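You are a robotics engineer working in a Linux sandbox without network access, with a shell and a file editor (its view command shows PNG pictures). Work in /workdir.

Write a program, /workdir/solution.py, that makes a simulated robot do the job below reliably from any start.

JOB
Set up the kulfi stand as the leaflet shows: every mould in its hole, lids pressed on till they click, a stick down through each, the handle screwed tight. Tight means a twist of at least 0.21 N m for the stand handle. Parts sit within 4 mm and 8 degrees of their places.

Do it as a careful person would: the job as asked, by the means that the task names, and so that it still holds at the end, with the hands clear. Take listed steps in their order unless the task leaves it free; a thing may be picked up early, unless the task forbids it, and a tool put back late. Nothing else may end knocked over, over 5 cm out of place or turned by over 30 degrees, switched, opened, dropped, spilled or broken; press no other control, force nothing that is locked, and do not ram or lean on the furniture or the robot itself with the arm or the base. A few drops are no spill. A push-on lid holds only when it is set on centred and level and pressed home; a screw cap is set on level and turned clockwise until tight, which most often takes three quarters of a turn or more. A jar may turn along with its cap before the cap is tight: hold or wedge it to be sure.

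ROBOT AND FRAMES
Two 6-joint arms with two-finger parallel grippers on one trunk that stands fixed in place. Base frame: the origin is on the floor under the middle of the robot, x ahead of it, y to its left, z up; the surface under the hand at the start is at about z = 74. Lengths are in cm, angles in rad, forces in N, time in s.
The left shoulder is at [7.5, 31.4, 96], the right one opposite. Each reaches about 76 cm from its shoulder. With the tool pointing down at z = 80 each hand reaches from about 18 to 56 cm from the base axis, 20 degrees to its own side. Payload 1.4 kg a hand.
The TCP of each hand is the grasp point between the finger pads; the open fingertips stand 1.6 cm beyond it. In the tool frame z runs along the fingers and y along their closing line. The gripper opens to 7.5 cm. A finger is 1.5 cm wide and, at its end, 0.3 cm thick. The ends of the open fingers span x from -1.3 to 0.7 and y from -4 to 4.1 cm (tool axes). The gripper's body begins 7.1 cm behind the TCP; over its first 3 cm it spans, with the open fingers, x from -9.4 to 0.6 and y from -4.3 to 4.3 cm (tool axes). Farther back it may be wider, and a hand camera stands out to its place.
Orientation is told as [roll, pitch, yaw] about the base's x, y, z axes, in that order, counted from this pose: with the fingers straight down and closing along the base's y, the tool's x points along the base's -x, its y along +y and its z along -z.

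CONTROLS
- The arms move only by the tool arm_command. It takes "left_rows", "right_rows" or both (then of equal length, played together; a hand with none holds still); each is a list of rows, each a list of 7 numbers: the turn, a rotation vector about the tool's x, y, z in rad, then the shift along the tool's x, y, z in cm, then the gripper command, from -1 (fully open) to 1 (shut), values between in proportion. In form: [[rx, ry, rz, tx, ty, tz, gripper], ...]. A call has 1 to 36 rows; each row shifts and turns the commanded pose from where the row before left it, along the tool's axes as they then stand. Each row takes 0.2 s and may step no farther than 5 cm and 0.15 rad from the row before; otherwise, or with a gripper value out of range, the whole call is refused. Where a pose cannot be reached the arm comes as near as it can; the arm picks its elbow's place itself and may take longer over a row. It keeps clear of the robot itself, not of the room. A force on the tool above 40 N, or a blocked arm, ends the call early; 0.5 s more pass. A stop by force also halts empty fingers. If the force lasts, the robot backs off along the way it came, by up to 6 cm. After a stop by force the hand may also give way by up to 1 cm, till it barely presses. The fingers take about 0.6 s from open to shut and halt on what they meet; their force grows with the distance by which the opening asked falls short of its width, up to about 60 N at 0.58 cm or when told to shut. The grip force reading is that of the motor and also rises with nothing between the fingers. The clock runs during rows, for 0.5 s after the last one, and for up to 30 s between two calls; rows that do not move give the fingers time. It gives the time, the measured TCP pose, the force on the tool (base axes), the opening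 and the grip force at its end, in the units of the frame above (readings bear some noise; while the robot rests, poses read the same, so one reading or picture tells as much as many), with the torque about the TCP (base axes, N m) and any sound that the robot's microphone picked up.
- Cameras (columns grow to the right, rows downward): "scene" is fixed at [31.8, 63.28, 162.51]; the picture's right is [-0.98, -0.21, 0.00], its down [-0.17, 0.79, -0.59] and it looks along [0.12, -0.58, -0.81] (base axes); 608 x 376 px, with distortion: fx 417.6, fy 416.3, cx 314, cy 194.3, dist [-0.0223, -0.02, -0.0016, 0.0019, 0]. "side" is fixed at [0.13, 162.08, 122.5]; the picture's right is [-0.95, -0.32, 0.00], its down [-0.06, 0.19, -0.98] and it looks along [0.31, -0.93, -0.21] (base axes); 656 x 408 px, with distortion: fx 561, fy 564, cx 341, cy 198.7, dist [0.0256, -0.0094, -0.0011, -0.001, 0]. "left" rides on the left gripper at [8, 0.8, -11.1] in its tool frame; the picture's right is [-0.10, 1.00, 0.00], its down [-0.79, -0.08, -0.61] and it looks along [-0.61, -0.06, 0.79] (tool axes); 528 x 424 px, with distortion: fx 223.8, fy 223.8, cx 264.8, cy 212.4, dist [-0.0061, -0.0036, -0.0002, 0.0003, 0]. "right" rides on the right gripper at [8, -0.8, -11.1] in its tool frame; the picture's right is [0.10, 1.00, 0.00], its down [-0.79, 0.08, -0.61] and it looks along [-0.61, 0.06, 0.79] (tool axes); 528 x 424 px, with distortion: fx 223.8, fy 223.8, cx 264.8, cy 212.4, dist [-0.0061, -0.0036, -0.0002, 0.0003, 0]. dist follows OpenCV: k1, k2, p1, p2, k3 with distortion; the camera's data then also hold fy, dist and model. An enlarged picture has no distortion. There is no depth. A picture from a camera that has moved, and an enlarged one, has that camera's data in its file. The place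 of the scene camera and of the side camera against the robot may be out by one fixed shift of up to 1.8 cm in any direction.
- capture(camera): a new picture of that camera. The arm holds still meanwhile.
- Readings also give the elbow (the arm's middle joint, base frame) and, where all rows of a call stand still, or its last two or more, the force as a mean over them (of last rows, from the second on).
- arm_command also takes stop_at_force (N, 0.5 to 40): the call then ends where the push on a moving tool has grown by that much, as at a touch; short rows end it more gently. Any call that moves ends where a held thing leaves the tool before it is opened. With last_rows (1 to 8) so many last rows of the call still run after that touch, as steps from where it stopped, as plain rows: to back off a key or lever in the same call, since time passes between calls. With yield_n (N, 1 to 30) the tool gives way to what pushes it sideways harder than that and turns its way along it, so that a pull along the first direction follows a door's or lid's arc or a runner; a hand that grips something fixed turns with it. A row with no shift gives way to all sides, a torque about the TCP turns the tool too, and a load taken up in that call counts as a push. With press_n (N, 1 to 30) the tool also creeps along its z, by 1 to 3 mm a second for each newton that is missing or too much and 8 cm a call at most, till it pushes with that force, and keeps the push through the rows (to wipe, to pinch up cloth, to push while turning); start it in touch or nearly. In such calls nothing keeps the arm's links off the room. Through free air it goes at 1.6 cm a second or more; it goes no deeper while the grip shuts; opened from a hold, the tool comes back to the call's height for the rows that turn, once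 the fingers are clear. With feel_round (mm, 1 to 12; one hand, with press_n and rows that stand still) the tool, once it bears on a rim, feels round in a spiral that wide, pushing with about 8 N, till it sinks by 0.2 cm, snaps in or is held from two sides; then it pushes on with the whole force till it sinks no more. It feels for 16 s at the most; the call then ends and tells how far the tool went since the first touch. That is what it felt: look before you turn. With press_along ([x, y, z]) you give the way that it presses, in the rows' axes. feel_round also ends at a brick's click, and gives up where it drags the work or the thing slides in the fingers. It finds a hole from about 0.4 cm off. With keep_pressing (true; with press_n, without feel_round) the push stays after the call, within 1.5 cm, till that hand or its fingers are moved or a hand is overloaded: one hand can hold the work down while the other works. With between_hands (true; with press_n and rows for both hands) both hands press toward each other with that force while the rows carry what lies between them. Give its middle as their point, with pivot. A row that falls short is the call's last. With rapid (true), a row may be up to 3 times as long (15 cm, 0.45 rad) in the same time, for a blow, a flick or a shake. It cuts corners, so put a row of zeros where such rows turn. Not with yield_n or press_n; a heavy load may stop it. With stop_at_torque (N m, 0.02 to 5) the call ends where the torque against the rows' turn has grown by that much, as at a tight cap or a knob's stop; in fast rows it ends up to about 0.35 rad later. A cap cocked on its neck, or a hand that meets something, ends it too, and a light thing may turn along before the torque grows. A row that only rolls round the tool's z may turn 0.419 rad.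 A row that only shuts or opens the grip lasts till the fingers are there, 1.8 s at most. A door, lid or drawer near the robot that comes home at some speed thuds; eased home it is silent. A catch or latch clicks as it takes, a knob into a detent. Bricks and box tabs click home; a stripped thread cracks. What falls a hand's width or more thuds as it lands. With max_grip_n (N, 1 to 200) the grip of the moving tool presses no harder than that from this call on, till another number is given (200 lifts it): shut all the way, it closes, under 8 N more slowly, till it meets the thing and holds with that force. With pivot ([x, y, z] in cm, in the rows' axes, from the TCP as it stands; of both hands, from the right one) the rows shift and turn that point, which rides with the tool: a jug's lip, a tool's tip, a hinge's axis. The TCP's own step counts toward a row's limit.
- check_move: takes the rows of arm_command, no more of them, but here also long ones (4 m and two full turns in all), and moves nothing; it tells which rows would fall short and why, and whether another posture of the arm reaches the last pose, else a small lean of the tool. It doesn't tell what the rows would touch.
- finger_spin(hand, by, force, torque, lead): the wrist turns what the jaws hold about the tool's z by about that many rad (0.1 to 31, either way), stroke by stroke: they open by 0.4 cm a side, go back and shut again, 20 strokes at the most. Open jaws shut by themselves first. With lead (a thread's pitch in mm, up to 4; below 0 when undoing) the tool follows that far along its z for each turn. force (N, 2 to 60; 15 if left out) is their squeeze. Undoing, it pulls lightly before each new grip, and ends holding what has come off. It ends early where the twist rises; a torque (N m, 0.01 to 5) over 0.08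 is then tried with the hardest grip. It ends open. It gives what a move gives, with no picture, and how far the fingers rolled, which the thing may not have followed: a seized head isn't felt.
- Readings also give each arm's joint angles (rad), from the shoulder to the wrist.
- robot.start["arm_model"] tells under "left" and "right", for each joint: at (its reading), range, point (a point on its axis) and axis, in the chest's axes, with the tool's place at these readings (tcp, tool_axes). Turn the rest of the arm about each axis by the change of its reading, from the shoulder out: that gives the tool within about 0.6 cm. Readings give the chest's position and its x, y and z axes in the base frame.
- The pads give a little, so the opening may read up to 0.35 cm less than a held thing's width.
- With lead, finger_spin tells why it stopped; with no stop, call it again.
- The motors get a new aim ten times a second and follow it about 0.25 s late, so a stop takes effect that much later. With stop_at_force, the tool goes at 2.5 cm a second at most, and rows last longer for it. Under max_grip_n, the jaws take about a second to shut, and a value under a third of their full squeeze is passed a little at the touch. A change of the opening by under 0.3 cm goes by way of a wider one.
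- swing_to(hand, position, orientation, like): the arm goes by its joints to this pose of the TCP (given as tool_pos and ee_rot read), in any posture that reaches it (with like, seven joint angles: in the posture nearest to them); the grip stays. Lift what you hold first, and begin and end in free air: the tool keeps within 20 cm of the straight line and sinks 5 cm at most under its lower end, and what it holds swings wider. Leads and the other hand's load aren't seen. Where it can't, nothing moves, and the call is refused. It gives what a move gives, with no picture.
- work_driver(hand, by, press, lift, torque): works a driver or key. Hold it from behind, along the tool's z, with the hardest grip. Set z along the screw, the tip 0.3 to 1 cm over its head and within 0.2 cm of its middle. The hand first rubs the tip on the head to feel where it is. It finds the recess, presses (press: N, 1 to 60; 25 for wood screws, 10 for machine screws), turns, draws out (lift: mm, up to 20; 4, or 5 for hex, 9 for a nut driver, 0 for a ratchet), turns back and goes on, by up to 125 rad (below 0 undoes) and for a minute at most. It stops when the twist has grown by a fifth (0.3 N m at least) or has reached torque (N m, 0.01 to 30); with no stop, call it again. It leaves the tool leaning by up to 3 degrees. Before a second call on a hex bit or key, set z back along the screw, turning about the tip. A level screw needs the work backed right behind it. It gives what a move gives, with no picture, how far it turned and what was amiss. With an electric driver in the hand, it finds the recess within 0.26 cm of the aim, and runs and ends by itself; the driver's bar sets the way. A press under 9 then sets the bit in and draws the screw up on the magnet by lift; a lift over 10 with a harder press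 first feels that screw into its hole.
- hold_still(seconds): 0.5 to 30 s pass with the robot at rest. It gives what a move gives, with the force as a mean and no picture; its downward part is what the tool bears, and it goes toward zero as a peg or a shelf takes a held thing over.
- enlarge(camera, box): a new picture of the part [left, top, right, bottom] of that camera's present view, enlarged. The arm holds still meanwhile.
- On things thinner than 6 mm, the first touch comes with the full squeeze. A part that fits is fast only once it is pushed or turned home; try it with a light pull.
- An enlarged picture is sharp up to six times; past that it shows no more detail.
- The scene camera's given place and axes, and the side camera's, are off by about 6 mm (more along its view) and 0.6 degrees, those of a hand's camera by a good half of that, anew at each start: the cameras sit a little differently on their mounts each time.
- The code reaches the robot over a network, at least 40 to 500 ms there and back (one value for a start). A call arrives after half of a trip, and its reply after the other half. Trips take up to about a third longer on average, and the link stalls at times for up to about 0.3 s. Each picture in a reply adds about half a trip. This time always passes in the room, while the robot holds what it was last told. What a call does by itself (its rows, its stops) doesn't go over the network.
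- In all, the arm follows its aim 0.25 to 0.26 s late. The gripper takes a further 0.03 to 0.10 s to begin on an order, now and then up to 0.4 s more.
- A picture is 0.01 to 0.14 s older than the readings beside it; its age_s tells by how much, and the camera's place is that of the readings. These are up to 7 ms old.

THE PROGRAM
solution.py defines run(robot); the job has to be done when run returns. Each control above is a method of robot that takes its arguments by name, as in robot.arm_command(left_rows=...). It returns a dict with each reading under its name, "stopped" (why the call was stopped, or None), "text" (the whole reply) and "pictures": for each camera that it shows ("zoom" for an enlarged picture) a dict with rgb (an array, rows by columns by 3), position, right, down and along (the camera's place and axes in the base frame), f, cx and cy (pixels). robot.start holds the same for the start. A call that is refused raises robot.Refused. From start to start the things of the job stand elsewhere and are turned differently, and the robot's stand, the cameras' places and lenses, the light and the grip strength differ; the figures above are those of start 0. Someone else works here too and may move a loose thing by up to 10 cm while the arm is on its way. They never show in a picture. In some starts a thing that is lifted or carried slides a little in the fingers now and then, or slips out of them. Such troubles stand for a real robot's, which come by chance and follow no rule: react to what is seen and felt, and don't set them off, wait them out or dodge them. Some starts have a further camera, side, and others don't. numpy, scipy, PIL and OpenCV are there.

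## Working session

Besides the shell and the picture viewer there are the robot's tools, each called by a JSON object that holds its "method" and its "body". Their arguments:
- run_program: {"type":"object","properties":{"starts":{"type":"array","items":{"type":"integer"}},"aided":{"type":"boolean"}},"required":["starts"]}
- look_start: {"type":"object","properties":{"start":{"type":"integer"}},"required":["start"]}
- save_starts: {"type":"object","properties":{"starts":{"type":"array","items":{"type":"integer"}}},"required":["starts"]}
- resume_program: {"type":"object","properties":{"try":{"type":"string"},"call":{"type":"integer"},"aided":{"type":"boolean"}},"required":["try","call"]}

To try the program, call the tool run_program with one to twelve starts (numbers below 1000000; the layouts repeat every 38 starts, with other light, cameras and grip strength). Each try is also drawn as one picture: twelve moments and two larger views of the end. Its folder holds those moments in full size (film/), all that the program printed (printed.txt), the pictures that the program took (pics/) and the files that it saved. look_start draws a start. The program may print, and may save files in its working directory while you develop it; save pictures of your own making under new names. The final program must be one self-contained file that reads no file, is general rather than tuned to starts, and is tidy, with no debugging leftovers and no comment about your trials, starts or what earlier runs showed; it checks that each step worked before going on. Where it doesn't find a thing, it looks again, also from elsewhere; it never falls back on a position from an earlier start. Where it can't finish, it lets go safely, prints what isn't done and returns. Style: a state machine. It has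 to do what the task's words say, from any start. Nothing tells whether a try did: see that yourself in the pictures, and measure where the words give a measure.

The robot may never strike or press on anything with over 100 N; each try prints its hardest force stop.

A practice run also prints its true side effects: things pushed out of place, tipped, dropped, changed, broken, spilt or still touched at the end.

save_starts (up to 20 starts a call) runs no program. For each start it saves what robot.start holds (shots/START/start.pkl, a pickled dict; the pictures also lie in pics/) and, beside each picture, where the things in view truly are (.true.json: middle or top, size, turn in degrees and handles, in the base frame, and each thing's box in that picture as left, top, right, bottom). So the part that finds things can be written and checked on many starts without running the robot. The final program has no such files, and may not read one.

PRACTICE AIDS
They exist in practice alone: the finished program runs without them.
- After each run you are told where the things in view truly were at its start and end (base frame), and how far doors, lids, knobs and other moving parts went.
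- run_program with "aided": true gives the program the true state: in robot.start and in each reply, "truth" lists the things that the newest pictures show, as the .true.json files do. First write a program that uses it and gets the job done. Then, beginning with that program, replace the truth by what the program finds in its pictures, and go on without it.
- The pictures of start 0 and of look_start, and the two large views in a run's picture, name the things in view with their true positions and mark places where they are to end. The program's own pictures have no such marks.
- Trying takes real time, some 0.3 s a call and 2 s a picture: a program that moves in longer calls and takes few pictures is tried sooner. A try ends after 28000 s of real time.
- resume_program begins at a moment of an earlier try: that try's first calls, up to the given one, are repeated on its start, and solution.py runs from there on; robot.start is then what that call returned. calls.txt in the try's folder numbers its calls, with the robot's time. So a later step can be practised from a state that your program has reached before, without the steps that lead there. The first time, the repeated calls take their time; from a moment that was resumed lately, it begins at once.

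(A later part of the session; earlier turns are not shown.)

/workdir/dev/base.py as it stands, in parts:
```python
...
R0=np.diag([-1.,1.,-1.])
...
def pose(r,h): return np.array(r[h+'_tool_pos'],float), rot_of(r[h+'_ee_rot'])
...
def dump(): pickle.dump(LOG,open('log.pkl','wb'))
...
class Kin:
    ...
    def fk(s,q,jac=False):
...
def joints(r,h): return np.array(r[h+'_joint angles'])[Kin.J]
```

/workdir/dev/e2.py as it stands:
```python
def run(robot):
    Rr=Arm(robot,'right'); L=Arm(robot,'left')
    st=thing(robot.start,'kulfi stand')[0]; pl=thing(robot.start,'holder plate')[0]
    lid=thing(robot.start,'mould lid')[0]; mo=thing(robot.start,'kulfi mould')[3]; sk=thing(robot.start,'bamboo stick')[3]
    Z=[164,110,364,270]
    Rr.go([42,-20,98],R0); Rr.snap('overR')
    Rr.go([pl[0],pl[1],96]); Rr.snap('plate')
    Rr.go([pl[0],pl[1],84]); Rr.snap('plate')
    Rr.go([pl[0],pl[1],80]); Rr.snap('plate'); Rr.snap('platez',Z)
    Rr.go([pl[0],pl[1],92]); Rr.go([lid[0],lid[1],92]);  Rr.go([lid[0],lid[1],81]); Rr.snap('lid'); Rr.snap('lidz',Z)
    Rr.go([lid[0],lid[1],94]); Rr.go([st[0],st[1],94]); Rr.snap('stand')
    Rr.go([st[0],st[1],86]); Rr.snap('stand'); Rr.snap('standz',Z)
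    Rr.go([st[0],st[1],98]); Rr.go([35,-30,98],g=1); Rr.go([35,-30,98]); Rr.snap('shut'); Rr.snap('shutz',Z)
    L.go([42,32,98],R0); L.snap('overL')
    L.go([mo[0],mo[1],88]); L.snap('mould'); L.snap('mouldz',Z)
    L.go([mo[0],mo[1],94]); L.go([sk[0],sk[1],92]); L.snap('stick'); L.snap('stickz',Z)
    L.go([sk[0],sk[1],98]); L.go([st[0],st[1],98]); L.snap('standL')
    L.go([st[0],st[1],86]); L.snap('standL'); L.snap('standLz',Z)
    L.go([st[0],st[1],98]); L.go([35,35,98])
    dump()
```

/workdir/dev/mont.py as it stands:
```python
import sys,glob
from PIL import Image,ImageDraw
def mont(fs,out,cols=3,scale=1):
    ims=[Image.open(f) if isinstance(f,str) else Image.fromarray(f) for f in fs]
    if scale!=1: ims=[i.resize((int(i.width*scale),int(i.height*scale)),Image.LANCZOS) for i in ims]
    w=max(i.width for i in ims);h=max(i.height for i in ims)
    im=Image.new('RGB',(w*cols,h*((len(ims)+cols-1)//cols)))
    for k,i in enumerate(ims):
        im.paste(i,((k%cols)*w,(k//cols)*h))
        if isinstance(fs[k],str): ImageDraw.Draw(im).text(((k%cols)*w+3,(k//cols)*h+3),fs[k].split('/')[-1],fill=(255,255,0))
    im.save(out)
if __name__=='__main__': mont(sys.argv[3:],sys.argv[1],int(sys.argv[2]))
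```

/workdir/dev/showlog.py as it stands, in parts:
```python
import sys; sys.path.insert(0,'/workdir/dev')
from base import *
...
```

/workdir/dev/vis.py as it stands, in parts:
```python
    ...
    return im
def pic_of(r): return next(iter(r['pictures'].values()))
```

View /workdir/pics/a.png

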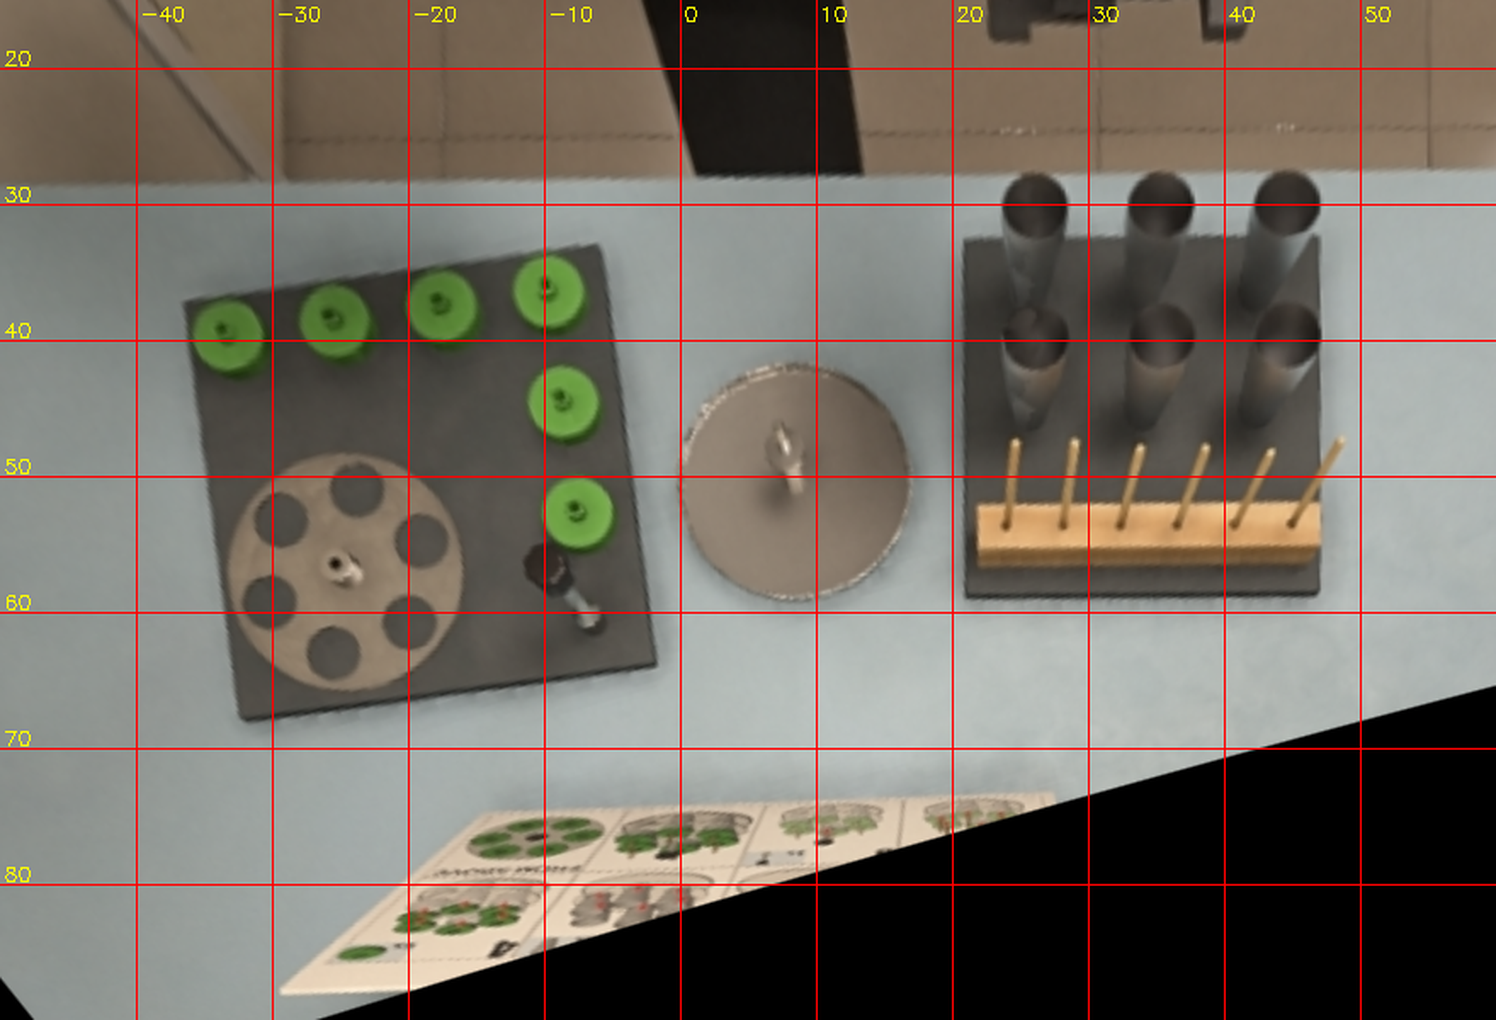

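```bash
cd /workdir; cat > dev/core.py <<'E'
import numpy as np, cv2
from scipy.spatial.transform import Rotation

UP = np.array([0.0, 0.0, 1.0])

def unit(v):
    return v / np.maximum(np.linalg.norm(v, axis=-1, keepdims=True), 1e-9)

def turn_by(vector):
    return cv2.Rodrigues(np.asarray(vector, float))[0]

def turn_of(matrix):
    return Rotation.from_matrix(matrix).as_rotvec()

class View:
    def __init__(self, picture):
        self.rgb = np.ascontiguousarray(picture["rgb"])
        self.size = np.array(self.rgb.shape[1::-1])
        self.p = np.array(picture["position"], float)
        axes = np.array([picture["right"], picture["down"], picture["along"]]).T
        self.R = Rotation.from_matrix(axes).as_matrix()
        self.f = np.array([picture["f"], picture.get("fy", picture["f"])])
        self.c = np.array([picture["cx"], picture["cy"]])
        self.dist = np.array(picture.get("dist", np.zeros(5)), float)
        self.hidden = np.zeros(self.rgb.shape[:2], np.uint8)
        r, g, b = cv2.GaussianBlur(self.rgb.astype(np.float32), (0, 0), 0.6).transpose(2, 0, 1)
        grey = 0.3 * r + 0.59 * g + 0.11 * b
        self.layers = {"grey": grey, "green": 1.5 * (g - 0.5 * (r + b)), "warm": r - b}

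    def pixels(self, points):
        X = (points - self.p) @ self.R
        z = np.maximum(X[..., 2], 0.5)
        x, y = X[..., 0] / z, X[..., 1] / z
        k1, k2, p1, p2, k3 = self.dist
        r2 = np.minimum(x * x + y * y, 3.0)
        g = 1 + r2 * (k1 + r2 * (k2 + r2 * k3))
        return np.stack([x * g + 2 * p1 * x * y + p2 * (r2 + 2 * x * x),
                         y * g + 2 * p2 * x * y + p1 * (r2 + 2 * y * y)], -1) * self.f + self.c

    def rays(self, uv):
        K = np.array([[self.f[0], 0, self.c[0]], [0, self.f[1], self.c[1]], [0, 0, 1]])
        xy = cv2.undistortPoints(np.array(uv, float).reshape(-1, 1, 2), K, self.dist).reshape(-1, 2)
        return np.c_[xy, np.ones(len(xy))] @ self.R.T

    def on_level(self, uv, z):
        d = self.rays(uv)
        return self.p + d * (z - self.p[2]) / np.minimum(d[:, 2:], -1e-3)

    def sample(self, layer, uv):
        image = self.layers[layer] if isinstance(layer, str) else layer
        flat = uv.reshape(-1, 2).astype(np.float32)
        n = len(flat)
        flat = np.r_[flat, np.zeros((-n % 256, 2), np.float32)].reshape(-1, 256, 2)
        out = cv2.remap(image, flat, None, cv2.INTER_LINEAR, borderMode=cv2.BORDER_REPLICATE)
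        return out.reshape(-1, *image.shape[2:])[:n].reshape(uv.shape[:-1] + image.shape[2:])

    def shows(self, uv):
        inside = np.all((uv > 3) & (uv < self.size - 4), -1)
        ij = np.clip(np.rint(uv), 0, self.size - 1).astype(int)
        return inside & (self.hidden[ij[..., 1], ij[..., 0]] == 0)
E
cat > dev/geo.py <<'E'
import sys; sys.path.insert(0,'/workdir/dev')
from core import *
import pickle
from base import pose,Kin,joints,rv,ex,R0
from mont import mont
np.set_printoptions(precision=3,suppress=True,linewidth=200)
G=dict(lidR=2.5,lidZ=1.15,tubeR=0.7,boreR=0.45,lidH=2.0,mR=2.2,mr=1.3,mH=8.8,plR=8.6,plT=0.2,holeR=1.97,ringR=6.0,hubR=1.2,hubH=1.6,hubB=0.46,
       stR=8.6,stZ=1.0,postR=0.7,colR=1.45,colZ=5.0,studR=0.4,stH=8.2,skR=0.275,tA=15.5,tB=13.0,tZ=1.15,
       soR=1.0,soH=2.0,shR=0.58,knR=1.5,knZ=8.0,knH=10.0,rkX=1.5,rkY=12.0,rkH=3.0)
def shapes(g):
    class N: pass
    n=N(); n.__dict__.update(g)
    S={}
    S['lid']=dict(solids=[(0,n.lidR,n.lidZ,n.lidR),(n.lidZ,n.tubeR,n.lidH,n.tubeR)],
        edges=[('far',n.lidZ,n.lidR,'green',1),('ring',0.0,n.lidR,'green',1),('side',0.1,n.lidR,n.lidZ-.1,n.lidR,'green',1),('ring',n.lidH,n.boreR,'grey',-1)])
    S['mould']=dict(solids=[(0,n.mr,n.mH,n.mR)],edges=[('ring',n.mH,n.mR,'grey',0),('side',0.3,n.mr+(n.mR-n.mr)*.3/n.mH,n.mH-.3,n.mR-(n.mR-n.mr)*.3/n.mH,'grey',0)])
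    S['plate']=dict(solids=[(n.plT,n.hubR,n.hubH,n.hubR)],edges=[('far',n.plT,n.plR,'grey',1),('near',0,n.plR,'grey',1),('ring',n.hubH,n.hubB,'grey',-1),('side',n.plT+.1,n.hubR,n.hubH-.1,n.hubR,'grey',0)]+
        [('ring',n.plT/2,n.holeR,'grey',-1,(n.ringR*np.cos(a),n.ringR*np.sin(a))) for a in np.arange(6)*np.pi/3])
    S['stand']=dict(solids=[(0,n.stR,n.stZ*.3,n.stR),(0,n.postR,n.colZ,n.postR),(n.colZ-.2,n.colR,n.colZ,n.colR),(n.colZ,n.studR,n.stH,n.studR)],
        edges=[('far',n.stZ,n.stR,'warm',1),('side',.6,n.postR,n.colZ-.3,n.postR,'grey',0),('ring',n.colZ,n.colR,'grey',0),('side',n.colZ+.2,n.studR,n.stH-.2,n.studR,'grey',0)])
    S['stick']=dict(solids=[(0,n.skR,13,n.skR)],edges=[('side',0.2,n.skR,12.8,n.skR,'warm',1),('far',13,n.skR,'warm',1)])
    S['handle']=dict(solids=[(0,n.soR,n.soH,n.soR),(n.soH,n.shR,n.knZ,n.shR),(n.knZ,n.knR,n.knH,n.knR)],
        edges=[('side',.2,n.soR,n.soH-.3,n.soR,'grey',0),('near',0,n.soR,'grey',0),('side',n.soH+.6,n.shR,n.knZ,n.shR,'grey',0),('side',n.knZ+.3,n.knR,n.knH-.3,n.knR,'grey',-1),('far',n.knH,n.knR-.1,'grey',-1),('near',n.knZ,n.knR-.1,'grey',-1)])
    S['trayA']=dict(solids=[],edges=[('box',n.tA,n.tA,n.tZ,'grey',-1)])
    S['trayB']=dict(solids=[],edges=[('box',n.tB,n.tB,n.tZ,'grey',-1)])
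    S['rack']=dict(solids=[],box=(n.rkX,n.rkY,n.rkH),edges=[('box',n.rkX,n.rkY,n.rkH,'warm',1)])
    return S
class Body:
    def __init__(s,kind,p,yaw=0,sig=(1,1,.01,.001,.001,.1)):
        s.kind=kind; s.p=np.array(p,float); s.R=turn_by([0,0,yaw]); s.sig=np.array(sig,float); s.p0=s.p.copy(); s.R0=s.R.copy()
def curve(e,eye):
    """points, tangents, outward dirs, keep in body frame"""
    k=e[0]
    if k in('ring','far','near'):
        z,r=e[1:3]; n=int(np.clip(r*14,16,90)); a=(np.arange(n)+.5)*2*np.pi/n; o=np.c_[np.cos(a),np.sin(a),0*a]
        c=np.r_[e[5] if len(e)>5 else (0,0),z]; P=c+r*o; f=np.sum(o*(eye-P),1)
        return P,np.cross(UP,o),o,(f<0 if k=='far' else f>0 if k=='near' else f==f)
    if k=='side':
        z0,r0,z1,r1=e[1:5]; m=(r1-r0)/(z1-z0); d=np.hypot(*eye[:2]); c=(r0+m*(eye[2]-z0))/max(d,1e-6); ok=abs(c)<.98
        h=np.arccos(np.clip(c,-1,1)); n=int(np.clip((z1-z0)*2.5,3,24)); t=np.tile((np.arange(n)+.5)/n,2); a=np.arctan2(eye[1],eye[0])+np.repeat([-h,h],n)
        o=np.c_[np.cos(a),np.sin(a),0*a]; P=o*(r0+t*(r1-r0))[:,None]+UP*(z0+t*(z1-z0))[:,None]
        return P,unit(o*m+UP),o,np.full(2*n,ok)
    if k=='box':
        hx,hy,hz=e[1:4]; out=[]
        for o,a,b in (((1,0,0),hx,hy),((-1,0,0),hx,hy),((0,1,0),hy,hx),((0,-1,0),hy,hx)):
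            o=np.array(o,float); t=np.cross(UP,o); n=int(max(3,b*2)); s=((np.arange(n)+.5)/n*2-1)*(b-.3)
            P=o*a+s[:,None]*t+UP*(hz if o@eye<a else 0); out.append((P,np.tile(t,(n,1)),np.tile(o,(n,1)),np.full(n,True)))
        return [np.concatenate(x) for x in zip(*out)]
def blocked(P,eye,bodies,S,own):
    hid=np.zeros(len(P),bool)
    for b in bodies:
        e=(eye-b.p)@b.R; Q=(P-b.p)@b.R; D=e-Q; m=np.where(own==id(b),-.04,.12)
        for z0,r0,z1,r1 in S[b.kind]['solids']:
            dz=np.where(np.abs(D[:,2])<1e-6,1e-6,D[:,2]); ta=(z0-m-Q[:,2])/dz; tb=(z1+m-Q[:,2])/dz
            lo=np.maximum(np.minimum(ta,tb),np.where(m>0,.02,0)); hi=np.minimum(np.maximum(ta,tb),1)
            k=(r1-r0)/(z1-z0); ra=r0+k*(Q[:,2]-z0)+m; rb=k*D[:,2]
            A=D[:,0]**2+D[:,1]**2-rb**2; B=Q[:,0]*D[:,0]+Q[:,1]*D[:,1]-ra*rb; C=Q[:,0]**2+Q[:,1]**2-ra**2
            t=np.clip(-B/np.maximum(A,1e-9),lo,hi); F=np.minimum(np.minimum(A*t*t+2*B*t,A*lo*lo+2*B*lo),A*hi*hi+2*B*hi)+C
            hid|=(hi>lo)&(F<0)
        if 'box' in S[b.kind]:
            hx,hy,hz=S[b.kind]['box']; a=(np.array([-hx,-hy,0])-m[:,None]-Q)/D; c=(np.array([hx,hy,hz])+m[:,None]-Q)/D
            hid|=np.maximum(np.minimum(a,c).max(1),0)<np.maximum(a,c).min(1)
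    return hid
def samples(v,bodies,S):
    rows=[]
    for i,b in enumerate(bodies):
        eye=(v.p-b.p)@b.R
        for j,e in enumerate(S[b.kind]['edges']):
            P,T,O,k=curve(e,eye); lay,sg=[(e[q],e[q+1]) for q in range(1,len(e)) if isinstance(e[q],str)][0]; n=len(P)
            rows.append((P@b.R.T+b.p,T@b.R.T,O@b.R.T,k,np.full(n,i),np.full(n,j),np.full(n,lay,'U6'),np.full(n,sg),np.full(n,id(b))))
    return [np.concatenate(x) for x in zip(*rows)]
def visible(v,bodies,S):
    P,T,O,k,bi,ej,lay,sg,own=samples(v,bodies,S)
    uv=v.pixels(P); k=k&v.shows(uv)&((P-v.p)@v.R[:,2]>3); idx=np.flatnonzero(k); idx=idx[~blocked(P[idx],v.p,bodies,S,own[idx])]
    P,T,O,uv=P[idx],T[idx],O[idx],uv[idx]; t=unit(v.pixels(P+.01*T)-uv); n=np.c_[-t[:,1],t[:,0]]
    n*=np.sign(np.sum(n*(v.pixels(P+.01*O)-uv),1)+1e-12)[:,None]
    return dict(P=P,uv=uv,n=n,t=t,bi=bi[idx],ej=ej[idx],lay=lay[idx],sg=sg[idx],idx=idx)
def slopes(v,m,half,step=.5):
    s=np.arange(-half-1,half+1.01,step); out=np.zeros((len(m['uv']),len(s)),np.float32)
    for lay in set(m['lay']):
        k=m['lay']==lay; base=m['uv'][k][:,None]+s[None,:,None]*m['n'][k][:,None]
        out[k]=sum(v.sample(lay,base+d*m['t'][k][:,None]) for d in (-1.2,0,1.2))/3
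    w=int(round(1/step)); d=(out[:,:-2*w]-out[:,2*w:])/2
    return s[w:-w],np.where(m['sg'][:,None]==0,np.abs(d),d*m['sg'][:,None])
def measure(v,m,half):
    s,d=slopes(v,m,half); peak=(d[:,1:-1]>=d[:,:-2])&(d[:,1:-1]>d[:,2:])
    sc=np.where(peak,np.sqrt(np.maximum(d[:,1:-1],0))*np.exp(-.5*(s[1:-1]/(.7*half))**2),0); j=sc.argmax(1)+1; i=np.arange(len(j))
    a,b,c=d[i,j-1],d[i,j],d[i,j+1]; off=s[j]+.5*np.clip(.5*(a-c)/np.minimum(a-2*b+c,-1e-6),-.5,.5)
    return off,np.where(sc.max(1)>0,np.clip((b-1.5)/5,0,1),0)
def grad(v,m):
    return np.stack([np.sum((v.pixels(m['P']+.01*e)-m['uv'])*m['n'],1)*100 for e in np.eye(3)],1)
def show(v,bodies,S,scale=2):
    im=cv2.resize(v.rgb,None,fx=scale,fy=scale,interpolation=cv2.INTER_CUBIC); m=visible(v,bodies,S)
    for u in m['uv']:
        x,y=np.round((u+.5)*scale-.5).astype(int); im[max(y-1,0):y+1,max(x-1,0):x+1]=(255,0,0)
    return im
def bundle(views,bodies,g,half,free=(),camsig=(1,.06),verbose=False):
    S=shapes(g); nv,nb,nf=len(views),len(bodies),len(free); N=6*nv+6*nb+nf; H=np.zeros((N,N)); rhs=np.zeros(N); stats=[]
    Sd=[shapes({**g,k:g[k]+1e-4}) for k in free]
    for vi,v in enumerate(views):
        m=visible(v,bodies,S); off,w=measure(v,m,half); gr=grad(v,m); n=len(off); J=np.zeros((n,N))
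        J[:,6*vi:6*vi+3]=-gr; J[:,6*vi+3:6*vi+6]=-np.cross(m['P']-v.p,gr)
        bp=np.array([b.p for b in bodies])[m['bi']]; cols=6*nv+6*m['bi'][:,None]+np.arange(6)
        J[np.arange(n)[:,None],cols]=np.c_[gr,np.cross(m['P']-bp,gr)]
        P0=samples(v,bodies,S)[0]
        for k in range(nf):
            P1=samples(v,bodies,Sd[k])[0]
            if P1.shape==P0.shape: J[:,N-nf+k]=np.sum((P1-P0)[m['idx']]*gr,1)*1e4
        sc=max(.5,half/4); w=w/(1+(off/sc)**2)/sc**2/4
        H+=J.T@(J*w[:,None]); rhs+=J.T@(w*off); stats.append((m,off,w))
        for k,(d,s_) in enumerate(zip(np.r_[v.p0-v.p,turn_of(v.R0@v.R.T)],np.repeat(camsig,3))): H[6*vi+k,6*vi+k]+=1/s_**2; rhs[6*vi+k]+=d/s_**2
    for i,b in enumerate(bodies):
        for k,(d,s_) in enumerate(zip(np.r_[b.p0-b.p,turn_of(b.R0@b.R.T)],b.sig)): q=6*nv+6*i+k; H[q,q]+=1/s_**2; rhs[q]+=d/s_**2
    for k in range(nf): H[N-nf+k,N-nf+k]+=1/.3**2
    x=np.linalg.solve(H,rhs)
    for i,o in enumerate(list(views)+list(bodies)): o.p=o.p+x[6*i:6*i+3]; o.R=turn_by(x[6*i+3:6*i+6])@o.R
    for k in range(nf): g[free[k]]+=x[N-nf+k]
    return stats
def coarse(v,bodies,S):
    m=visible(v,bodies,S); F={}
    for lay in set(m['lay']):
        im=cv2.GaussianBlur(v.layers[lay],(0,0),1.5); F[lay]=np.dstack([cv2.Sobel(im,cv2.CV_32F,1,0),cv2.Sobel(im,cv2.CV_32F,0,1)])/8
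    gr=grad(v,m); JJ=np.stack([np.stack([(v.pixels(v.p+(m['P']-v.p)@turn_by(v.R@e*.01))-m['uv'])*100],0)[0] for e in np.eye(3)],-1)
    a=np.radians(np.arange(-6,6.1,.5)); X=np.stack(np.meshgrid(a,a,a[::3],indexing='ij'),-1).reshape(-1,3); sc=np.zeros(len(X))
    for lay in F:
        k=np.flatnonzero(m['lay']==lay)[::2]; uv=m['uv'][k]+np.einsum('nij,kj->kni',JJ[k],X); d=-np.sum(v.sample(F[lay],uv)*m['n'][k],-1)
        d=np.where(m['sg'][k]==0,np.abs(d),d*m['sg'][k]); sc+=np.sum(np.clip(d,0,5),1)
    v.R=turn_by(v.R@X[sc.argmax()])@v.R
def world(st):
    B=[]; T=st['truth']; fix=(.04,.04,.01,.001,.001,.3)
    for t in T:
        c=t['centre']; z=t['foot_top_z'][0]; kind=t['name'].split()[-1]
        B.append(Body(kind,[c[0],c[1],z],np.radians(t['yaw']),fix if kind!='stick' else (.2,.2,.01,.03,.03,.001)))
    mo=np.mean([b.p for b in B if b.kind=='mould'],0); ya=np.radians([t['yaw'] for t in T if t['name']=='kulfi mould'][0]+90); Q=turn_by([0,0,ya])
    B.append(Body('trayB',mo+Q@[4.25,0,-1.2],ya)); B.append(Body('rack',mo+Q@[13.7,0,0],ya))
    l=[b for b in B if b.kind=='lid']; d=l[0].p-l[1].p; ya=np.arctan2(-d[0],d[1]); Q=turn_by([0,0,ya]); o=l[0].p
    for x,y in ((0,-15.6),(0,-23.4),(8,0),(16,0)): B.append(Body('lid',o+Q@[x,y,0]))
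    B.append(Body('trayA',o+Q@[12,-11.7,-1.2],ya)); B.append(Body('handle',o+Q@[23.6,-.3,0]))
    return B
def handview(e):
    v=View(next(iter(e['r']['pictures'].values()))); v.p0,v.R0=v.p.copy(),v.R.copy(); return v
E
cat > dev/ba1.py <<'E'
from geo import *
s=int(sys.argv[1])
L=pickle.load(open(f'/workdir/runs/007_start{s}/log.pkl','rb')); B=world(L[0]['r']); E=[e for e in L if e['tag']=='view']; V=[handview(e) for e in E]
for h in ('left','right'):
    vs=[v for v,e in zip(V,E) if e['h']==h]; mx=np.percentile([v.layers['grey'] for v in vs],85,axis=0); hid=cv2.dilate(cv2.morphologyEx((mx<85).astype(np.uint8),cv2.MORPH_CLOSE,np.ones((9,9))),np.ones((7,7))); hid[:150]=0; hid[330:]=1
    for v in vs: v.hidden=hid
g=dict(G); S=shapes(g)
for v in V: coarse(v,B,S)
for half in (6,6,4,4,3,3): st=bundle(V,B,g,half)
free=['lidZ','boreR','mr','holeR','ringR','hubR','hubB','stZ','postR','colR','colZ','studR','skR','tA','tB','tZ','soR','shR','knR','knZ','knH','rkX','rkY','rkH']
for half in (4,4,3,3,3,2,2,2): st=bundle(V,B,g,half,free)
print({k:round(float(g[k]),2) for k in free})
for b in B: print(b.kind,b.p,b.p-b.p0) if b.kind in('lid','handle','trayA','trayB','rack') else 0
out=[]
for v,e,(m,off,w) in zip(V,E,st):
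    p,R=pose(e['rd'],e['h']); dR=v.R@v.R0.T; pt=v.p+dR@(p-v.p0)
    print(e['h'][0],joints(e['rd'],e['h']),'dtcp',pt-p,'rot(tool)',np.degrees(R.T@turn_of(dR)),len(off),np.median(np.abs(off[w>0])).round(2))
    out.append(dict(h=e['h'],q=joints(e['rd'],e['h']),p=p,R=R,cp0=v.p0,cR0=v.R0,cp=v.p,cR=v.R,pc=e['pc'],Rc=e['Rc']))
pickle.dump(out,open(f'/workdir/dev/poses{s}.pkl','wb'))
S=shapes(g); mont([show(V[i],B,S) for i in (0,7,15,26)],'/workdir/pics/a.png',2,0.9)
E
time python3 dev/ba1.py 9
```

```text
{'lidZ': 1.17, 'boreR': 0.41, 'mr': 1.35, 'holeR': 1.97, 'ringR': 6.02, 'hubR': 1.26, 'hubB': 0.37, 'stZ': 0.85, 'postR': 0.69, 'colR': 1.49, 'colZ': 4.98, 'studR': 0.4, 'skR': 0.27, 'tA': 15.5, 'tB': 13.07, 'tZ': 0.96, 'soR': 1.0, 'shR': 0.46, 'knR': 1.44, 'knZ': 7.86, 'knH': 9.59, 'rkX': 1.54, 'rkY': 12.12, 'rkH': 2.9}
lid [ 36.516 -10.869  75.196] [ 0.016 -0.069 -0.004]
lid [ 37.492 -18.62   75.197] [-0.008 -0.02  -0.003]
trayB [45.026 32.124 74.02 ] [0.026 0.124 0.02 ]
rack [54.64  32.109 75.202] [0.19  0.109 0.002]
lid [ 38.463 -26.377  75.195] [-0.02  -0.104 -0.005]
lid [ 39.427 -34.129  75.195] [-0.049 -0.119 -0.005]
lid [44.473 -9.875 75.195] [ 0.038 -0.093 -0.005]
lid [52.429 -8.886 75.192] [ 0.059 -0.121 -0.008]
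trayA [ 49.38  -21.101  74.006] [-0.51  -0.222  0.006]
handle [59.903 -8.171 75.195] [-0.044 -0.074 -0.005]
r [0.246 0.403 1.244 1.319 1.574 0.003] dtcp [-0.342 -0.388  0.548] rot(tool) [ 1.195  1.995 -3.018] 1289 0.16
r [ 0.222  0.389  1.407  1.005  1.569 -0.003] dtcp [-0.467 -0.367  0.291] rot(tool) [ 1.104  2.166 -3.033] 893 0.11
r [0.272 0.405 1.447 1.283 1.571 0.   ] dtcp [-0.064 -0.491  0.73 ] rot(tool) [ 1.283  1.928 -2.792] 1038 0.14
r [ 0.274  0.393  1.379  1.237  1.466 -0.661] dtcp [ 0.002 -0.502  0.585] rot(tool) [-0.352  2.543 -2.856] 990 0.16
r [0.222 0.393 1.379 1.237 1.674 0.66 ] dtcp [-0.5   -0.064  0.51 ] rot(tool) [ 2.078  0.89  -3.293] 802 0.12
r [ 0.358  0.429  1.347  1.368  1.569 -1.281] dtcp [ 0.424 -0.386  0.709] rot(tool) [-1.734  1.984 -2.883] 676 0.15
r [0.134 0.431 1.346 1.37  1.573 1.281] dtcp [-0.411  0.136  0.501] rot(tool) [ 2.09  -0.635 -3.057] 681 0.12
r [0.199 0.461 1.393 0.857 1.569 0.002] dtcp [-0.482 -0.448  0.157] rot(tool) [ 1.12   2.316 -2.857] 618 0.13
r [0.028 0.384 1.438 1.056 1.573 0.002] dtcp [-0.531 -0.11   0.387] rot(tool) [ 0.827  2.153 -2.956] 780 0.11
r [0.41  0.531 1.215 1.131 1.567 0.002] dtcp [-0.242 -0.681  0.404] rot(tool) [ 1.419  2.163 -2.912] 1218 0.19
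r [0.812 0.785 0.803 1.196 1.571 0.005] dtcp [ 0.156 -1.054  0.029] rot(tool) [ 1.782  2.465 -3.23 ] 773 0.32
r [0.813 0.763 1.094 0.941 1.571 0.007] dtcp [ 0.223 -1.065  0.004] rot(tool) [ 1.843  2.545 -3.269] 647 0.29
r [0.761 0.744 1.084 0.836 1.573 0.   ] dtcp [ 0.036 -0.997 -0.183] rot(tool) [ 1.624  2.613 -3.418] 658 0.28
r [ 0.314 -0.218  1.979  0.859  1.576  0.003] dtcp [-0.506 -0.568  0.107] rot(tool) [ 1.135  2.144 -3.091] 1454 0.25
r [0.248 0.396 1.25  1.318 1.571 0.   ] dtcp [-0.393 -0.363  0.513] rot(tool) [ 1.131  2.01  -3.051] 1304 0.16
l [-0.026  0.353  1.307  1.306  1.571 -0.002] dtcp [-0.107 -0.144 -0.095] rot(tool) [ 0.399  2.557 -0.006] 1070 0.21
l [-0.026  0.34   1.47   0.991  1.571 -0.005] dtcp [-0.071 -0.091 -0.392] rot(tool) [0.511 2.702 0.005] 728 0.19
l [-0.031  0.354  1.52   1.262  1.571 -0.003] dtcp [-0.034 -0.103 -0.013] rot(tool) [ 0.427  2.318 -0.081] 1032 0.22
l [-0.054  0.346  1.445  1.218  1.672  0.66 ] dtcp [ 0.005 -0.029 -0.193] rot(tool) [-1.206  2.261  0.284] 736 0.26
l [-0.005  0.346  1.443  1.215  1.466 -0.663] dtcp [-0.129  0.032 -0.151] rot(tool) [ 1.991  1.931 -0.489] 1068 0.27
l [-0.145  0.382  1.412  1.347  1.571  1.278] dtcp [ 0.054 -0.061 -0.091] rot(tool) [-2.128  0.816  0.026] 620 0.28
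l [ 0.087  0.386  1.41   1.353  1.571 -1.276] dtcp [-0.114  0.129 -0.162] rot(tool) [ 2.82   0.5   -0.209] 1049 0.34
l [-0.021  0.417  1.459  0.834  1.566 -0.003] dtcp [ 0.013 -0.128 -0.502] rot(tool) [0.687 2.859 0.103] 550 0.22
l [-0.229  0.415  1.382  1.073  1.566 -0.003] dtcp [ 0.013 -0.246 -0.244] rot(tool) [ 0.699  2.667 -0.069] 590 0.25
l [ 0.175  0.396  1.41   1.068  1.567 -0.002] dtcp [-0.081  0.177 -0.333] rot(tool) [ 0.333  2.694 -0.01 ] 1157 0.2
l [ 0.611  0.394  1.419  0.977  1.566 -0.002] dtcp [ 0.066  0.661 -0.625] rot(tool) [0.203 3.017 0.125] 863 0.18
l [ 0.611  0.424  1.611  0.752  1.567 -0.002] dtcp [ 0.077  0.738 -0.663] rot(tool) [0.239 2.96  0.15 ] 747 0.2
l [0.564 0.421 1.58  0.654 1.573 0.   ] dtcp [ 0.046  0.627 -0.804] rot(tool) [0.375 3.079 0.22 ] 832 0.21
l [-0.04  -0.279  2.021  0.874  1.571  0.   ] dtcp [-0.253 -0.112 -0.528] rot(tool) [ 0.405  2.372 -0.094] 1117 0.3
l [-0.03   0.347  1.314  1.3    1.571  0.   ] dtcp [-0.129  0.007 -0.118] rot(tool) [ 0.36   2.48  -0.246] 1052 0.22
real	0m35.110s
user	1m2.917s
sys	0m0.248s
```

View /workdir/pics/a.png

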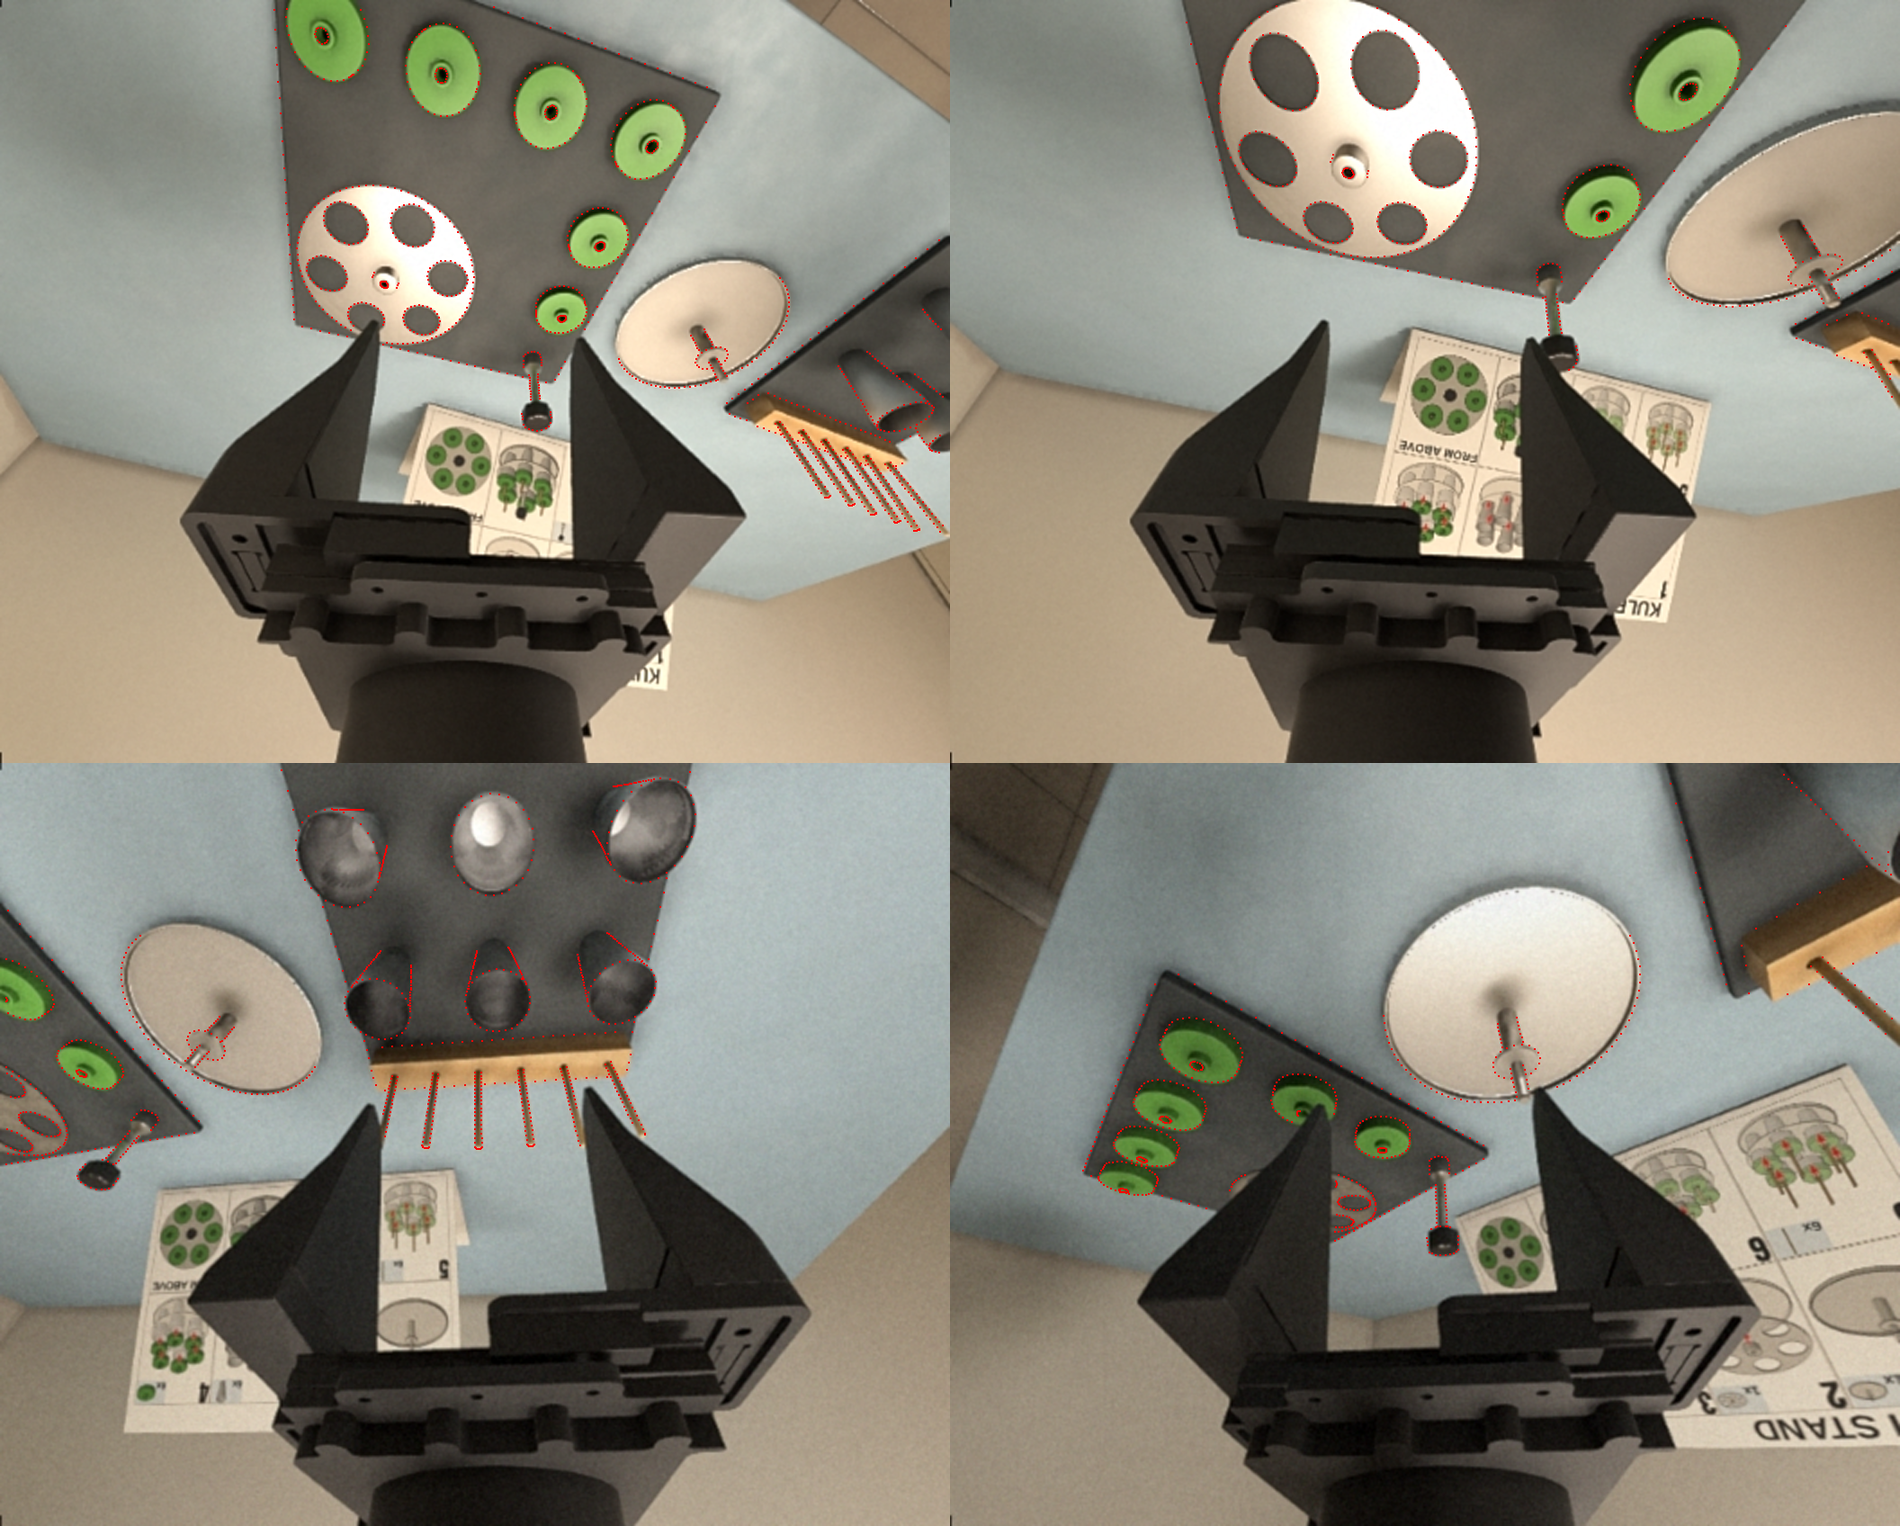

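```bash
cd /workdir; export OMP_NUM_THREADS=1; (python3 dev/ba1.py 0 > dev/o0.txt &  python3 dev/ba1.py 3 > dev/o3.txt; wait); head -1 dev/o0.txt; head -1 dev/o3.txt; cat > dev/errfit.py <<'E'
from geo import *
def design(k,q,cp):
    p,R,J=k.fk(q,True); A=J[3:].T; cols=[]
    for i in range(6): cols.append(np.r_[J[:3,i]+np.cross(A[i],cp-p),A[i]])
    b=k.pt[0]
    for e in np.eye(3): cols.append(np.r_[e,0,0,0])
    for e in np.eye(3)[:2]: cols.append(np.r_[np.cross(e,cp-b),e])
    for e in R.T: cols.append(np.r_[e,0,0,0])
    for e in R.T: cols.append(np.r_[np.cross(e,cp-p),e])
    for i in (1,2,3): cols.append(cols[i]*J[2,i]/30)
    return np.array(cols).T
sig=np.r_[[.03]*6,[.3]*3,[.01]*2,[.4]*3,[.01]*3,[.02]*3]
for s in (0,3,9):
    D=pickle.load(open(f'/workdir/dev/poses{s}.pkl','rb')); st=pickle.load(open(f'/workdir/shots/{s}/start.pkl','rb'))
    for h in ('right','left'):
        k=Kin(st,h); d=[e for e in D if e['h']==h]; W=np.r_[[1/.05]*3,[1/.002]*3]
        A=np.vstack([design(k,e['q'],e['cp0'])*W[:,None] for e in d]); y=np.concatenate([np.r_[e['cp']-e['cp0'],turn_of(e['cR']@e['cR0'].T)]*W for e in d])
        x=np.linalg.solve(A.T@A+np.diag(1/sig**2),A.T@y); res=((y-A@x).reshape(-1,6))/W
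        print(s,h,'joint deg',np.degrees(x[:6]).round(1),'base',x[6:9].round(2),np.degrees(x[9:11]).round(1),'mount',x[11:14].round(2),np.degrees(x[14:17]).round(1),'sag',np.degrees(x[17:]).round(1))
        print('   rms',res[:,:3].std(0).round(2),np.degrees(res[:,3:].std(0)).round(2),'max',np.abs(res[:,:3]).max().round(2),np.degrees(np.abs(res[:,3:]).max()).round(2))
E
python3 dev/errfit.py; grep -h '^[rl] ' dev/o0.txt dev/o3.txt | cut -c44- | awk 'NR%5==1'
```

```text
{'lidZ': 1.17, 'boreR': 0.42, 'mr': 1.34, 'holeR': 1.99, 'ringR': 6.03, 'hubR': 1.01, 'hubB': 0.4, 'stZ': 0.84, 'postR': 0.69, 'colR': 1.49, 'colZ': 5.0, 'studR': 0.4, 'skR': 0.27, 'tA': 15.51, 'tB': 13.07, 'tZ': 0.98, 'soR': 1.0, 'shR': 0.45, 'knR': 1.43, 'knZ': 7.84, 'knH': 9.62, 'rkX': 1.53, 'rkY': 12.12, 'rkH': 2.93}
{'lidZ': 1.17, 'boreR': 0.4, 'mr': 1.35, 'holeR': 1.95, 'ringR': 6.01, 'hubR': 1.26, 'hubB': 0.36, 'stZ': 0.82, 'postR': 0.69, 'colR': 1.48, 'colZ': 4.98, 'studR': 0.4, 'skR': 0.28, 'tA': 15.48, 'tB': 13.07, 'tZ': 0.97, 'soR': 1.0, 'shR': 0.47, 'knR': 1.44, 'knZ': 7.85, 'knH': 9.58, 'rkX': 1.52, 'rkY': 12.1, 'rkH': 2.94}
0 right joint deg [-0.6  0.9 -0.2  0.2 -2.1 -2.7] base [ 0.02 -0.09 -0.24] [-0.  -1.3] mount [-0.18  0.28  0.31] [-0.5 -0.3 -0.3] sag [-0.3  0.1 -0.6]
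   rms [0.03 0.04 0.02] [0.05 0.05 0.1 ] max 0.09 0.19
0 left joint deg [-0.4 -0.8  0.4  4.4 -0.7  0.4] base [ 1.94  0.   -0.38] [ 0.6 -0.5] mount [-0.11  0.1   0.05] [-0.4  0.  -0.1] sag [-0.7  0.3 -1.1]
   rms [0.05 0.04 0.04] [0.07 0.06 0.13] max 0.13 0.18
3 right joint deg [-0.2  0.2 -0.1  2.  -0.9 -1.6] base [ 0.69 -0.11 -0.42] [ 0.  -0.7] mount [-0.09 -0.42  0.31] [ 0.2 -0.  -0.1] sag [-0.3  0.3 -0.8]
   rms [0.03 0.04 0.03] [0.05 0.06 0.09] max 0.07 0.16
3 left joint deg [-0.1 -0.4 -0.1 -0.  -0.   0.1] base [-0.05 -0.01 -0.31] [ 0.3 -0.8] mount [-0.08 -0.1  -0.39] [-0. -0.  0.] sag [-0.7  0.2 -0.6]
   rms [0.06 0.04 0.04] [0.04 0.05 0.1 ] max 0.17 0.16
9 right joint deg [ 0.2  0.9 -0.2  2.5  1.2 -2.5] base [ 0.89  0.39 -0.34] [ 0.2 -1.2] mount [ 0.25 -0.09 -0.66] [-0.2 -0.  -0.3] sag [-0.2  0.3 -1. ]
   rms [0.03 0.04 0.02] [0.05 0.05 0.09] max 0.05 0.19
9 left joint deg [-0.1 -0.6  0.1  3.1 -0.5 -0. ] base [ 1.14  0.15 -0.45] [ 0.3 -0.5] mount [-0.04 -0.09 -0.01] [ 0.3 -0.1  0. ] sag [-0.8  0.4 -0.8]
   rms [0.05 0.04 0.04] [0.08 0.06 0.11] max 0.16 0.21
p [ 0.097  0.187 -0.354] rot(tool) [-2.129 -0.408 -2.413] 1279 0.16
8] dtcp [-0.172  0.25  -0.503] rot(tool) [-1.011 -1.858 -2.383] 679 0.14
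p [-0.006  0.188 -0.732] rot(tool) [-1.4    0.154 -2.845] 756 0.29
3] dtcp [-0.004  0.039 -0.115] rot(tool) [-0.387  4.124 -0.928] 994 0.17
9] dtcp [ 0.009 -0.13  -0.085] rot(tool) [-4.194  1.311 -0.736] 620 0.26
p [ 0.481  1.17  -0.808] rot(tool) [-0.539  4.847 -0.419] 844 0.16
p [ 0.123 -0.656 -0.457] rot(tool) [-0.506  1.459 -1.554] 1125 0.17
4] dtcp [ 0.514 -0.14  -0.513] rot(tool) [-1.519 -0.226 -1.387] 690 0.15
p [ 0.622 -0.9   -0.75 ] rot(tool) [-0.199  1.849 -1.678] 763 0.29
 ] dtcp [-0.026 -0.008  0.533] rot(tool) [-0.324 -0.733 -0.235] 908 0.15
1] dtcp [0.131 0.143 0.469] rot(tool) [ 0.618 -0.384 -0.028] 623 0.27
3] dtcp [-0.061 -0.104  0.195] rot(tool) [-0.719 -0.196  0.117] 850 0.14
```

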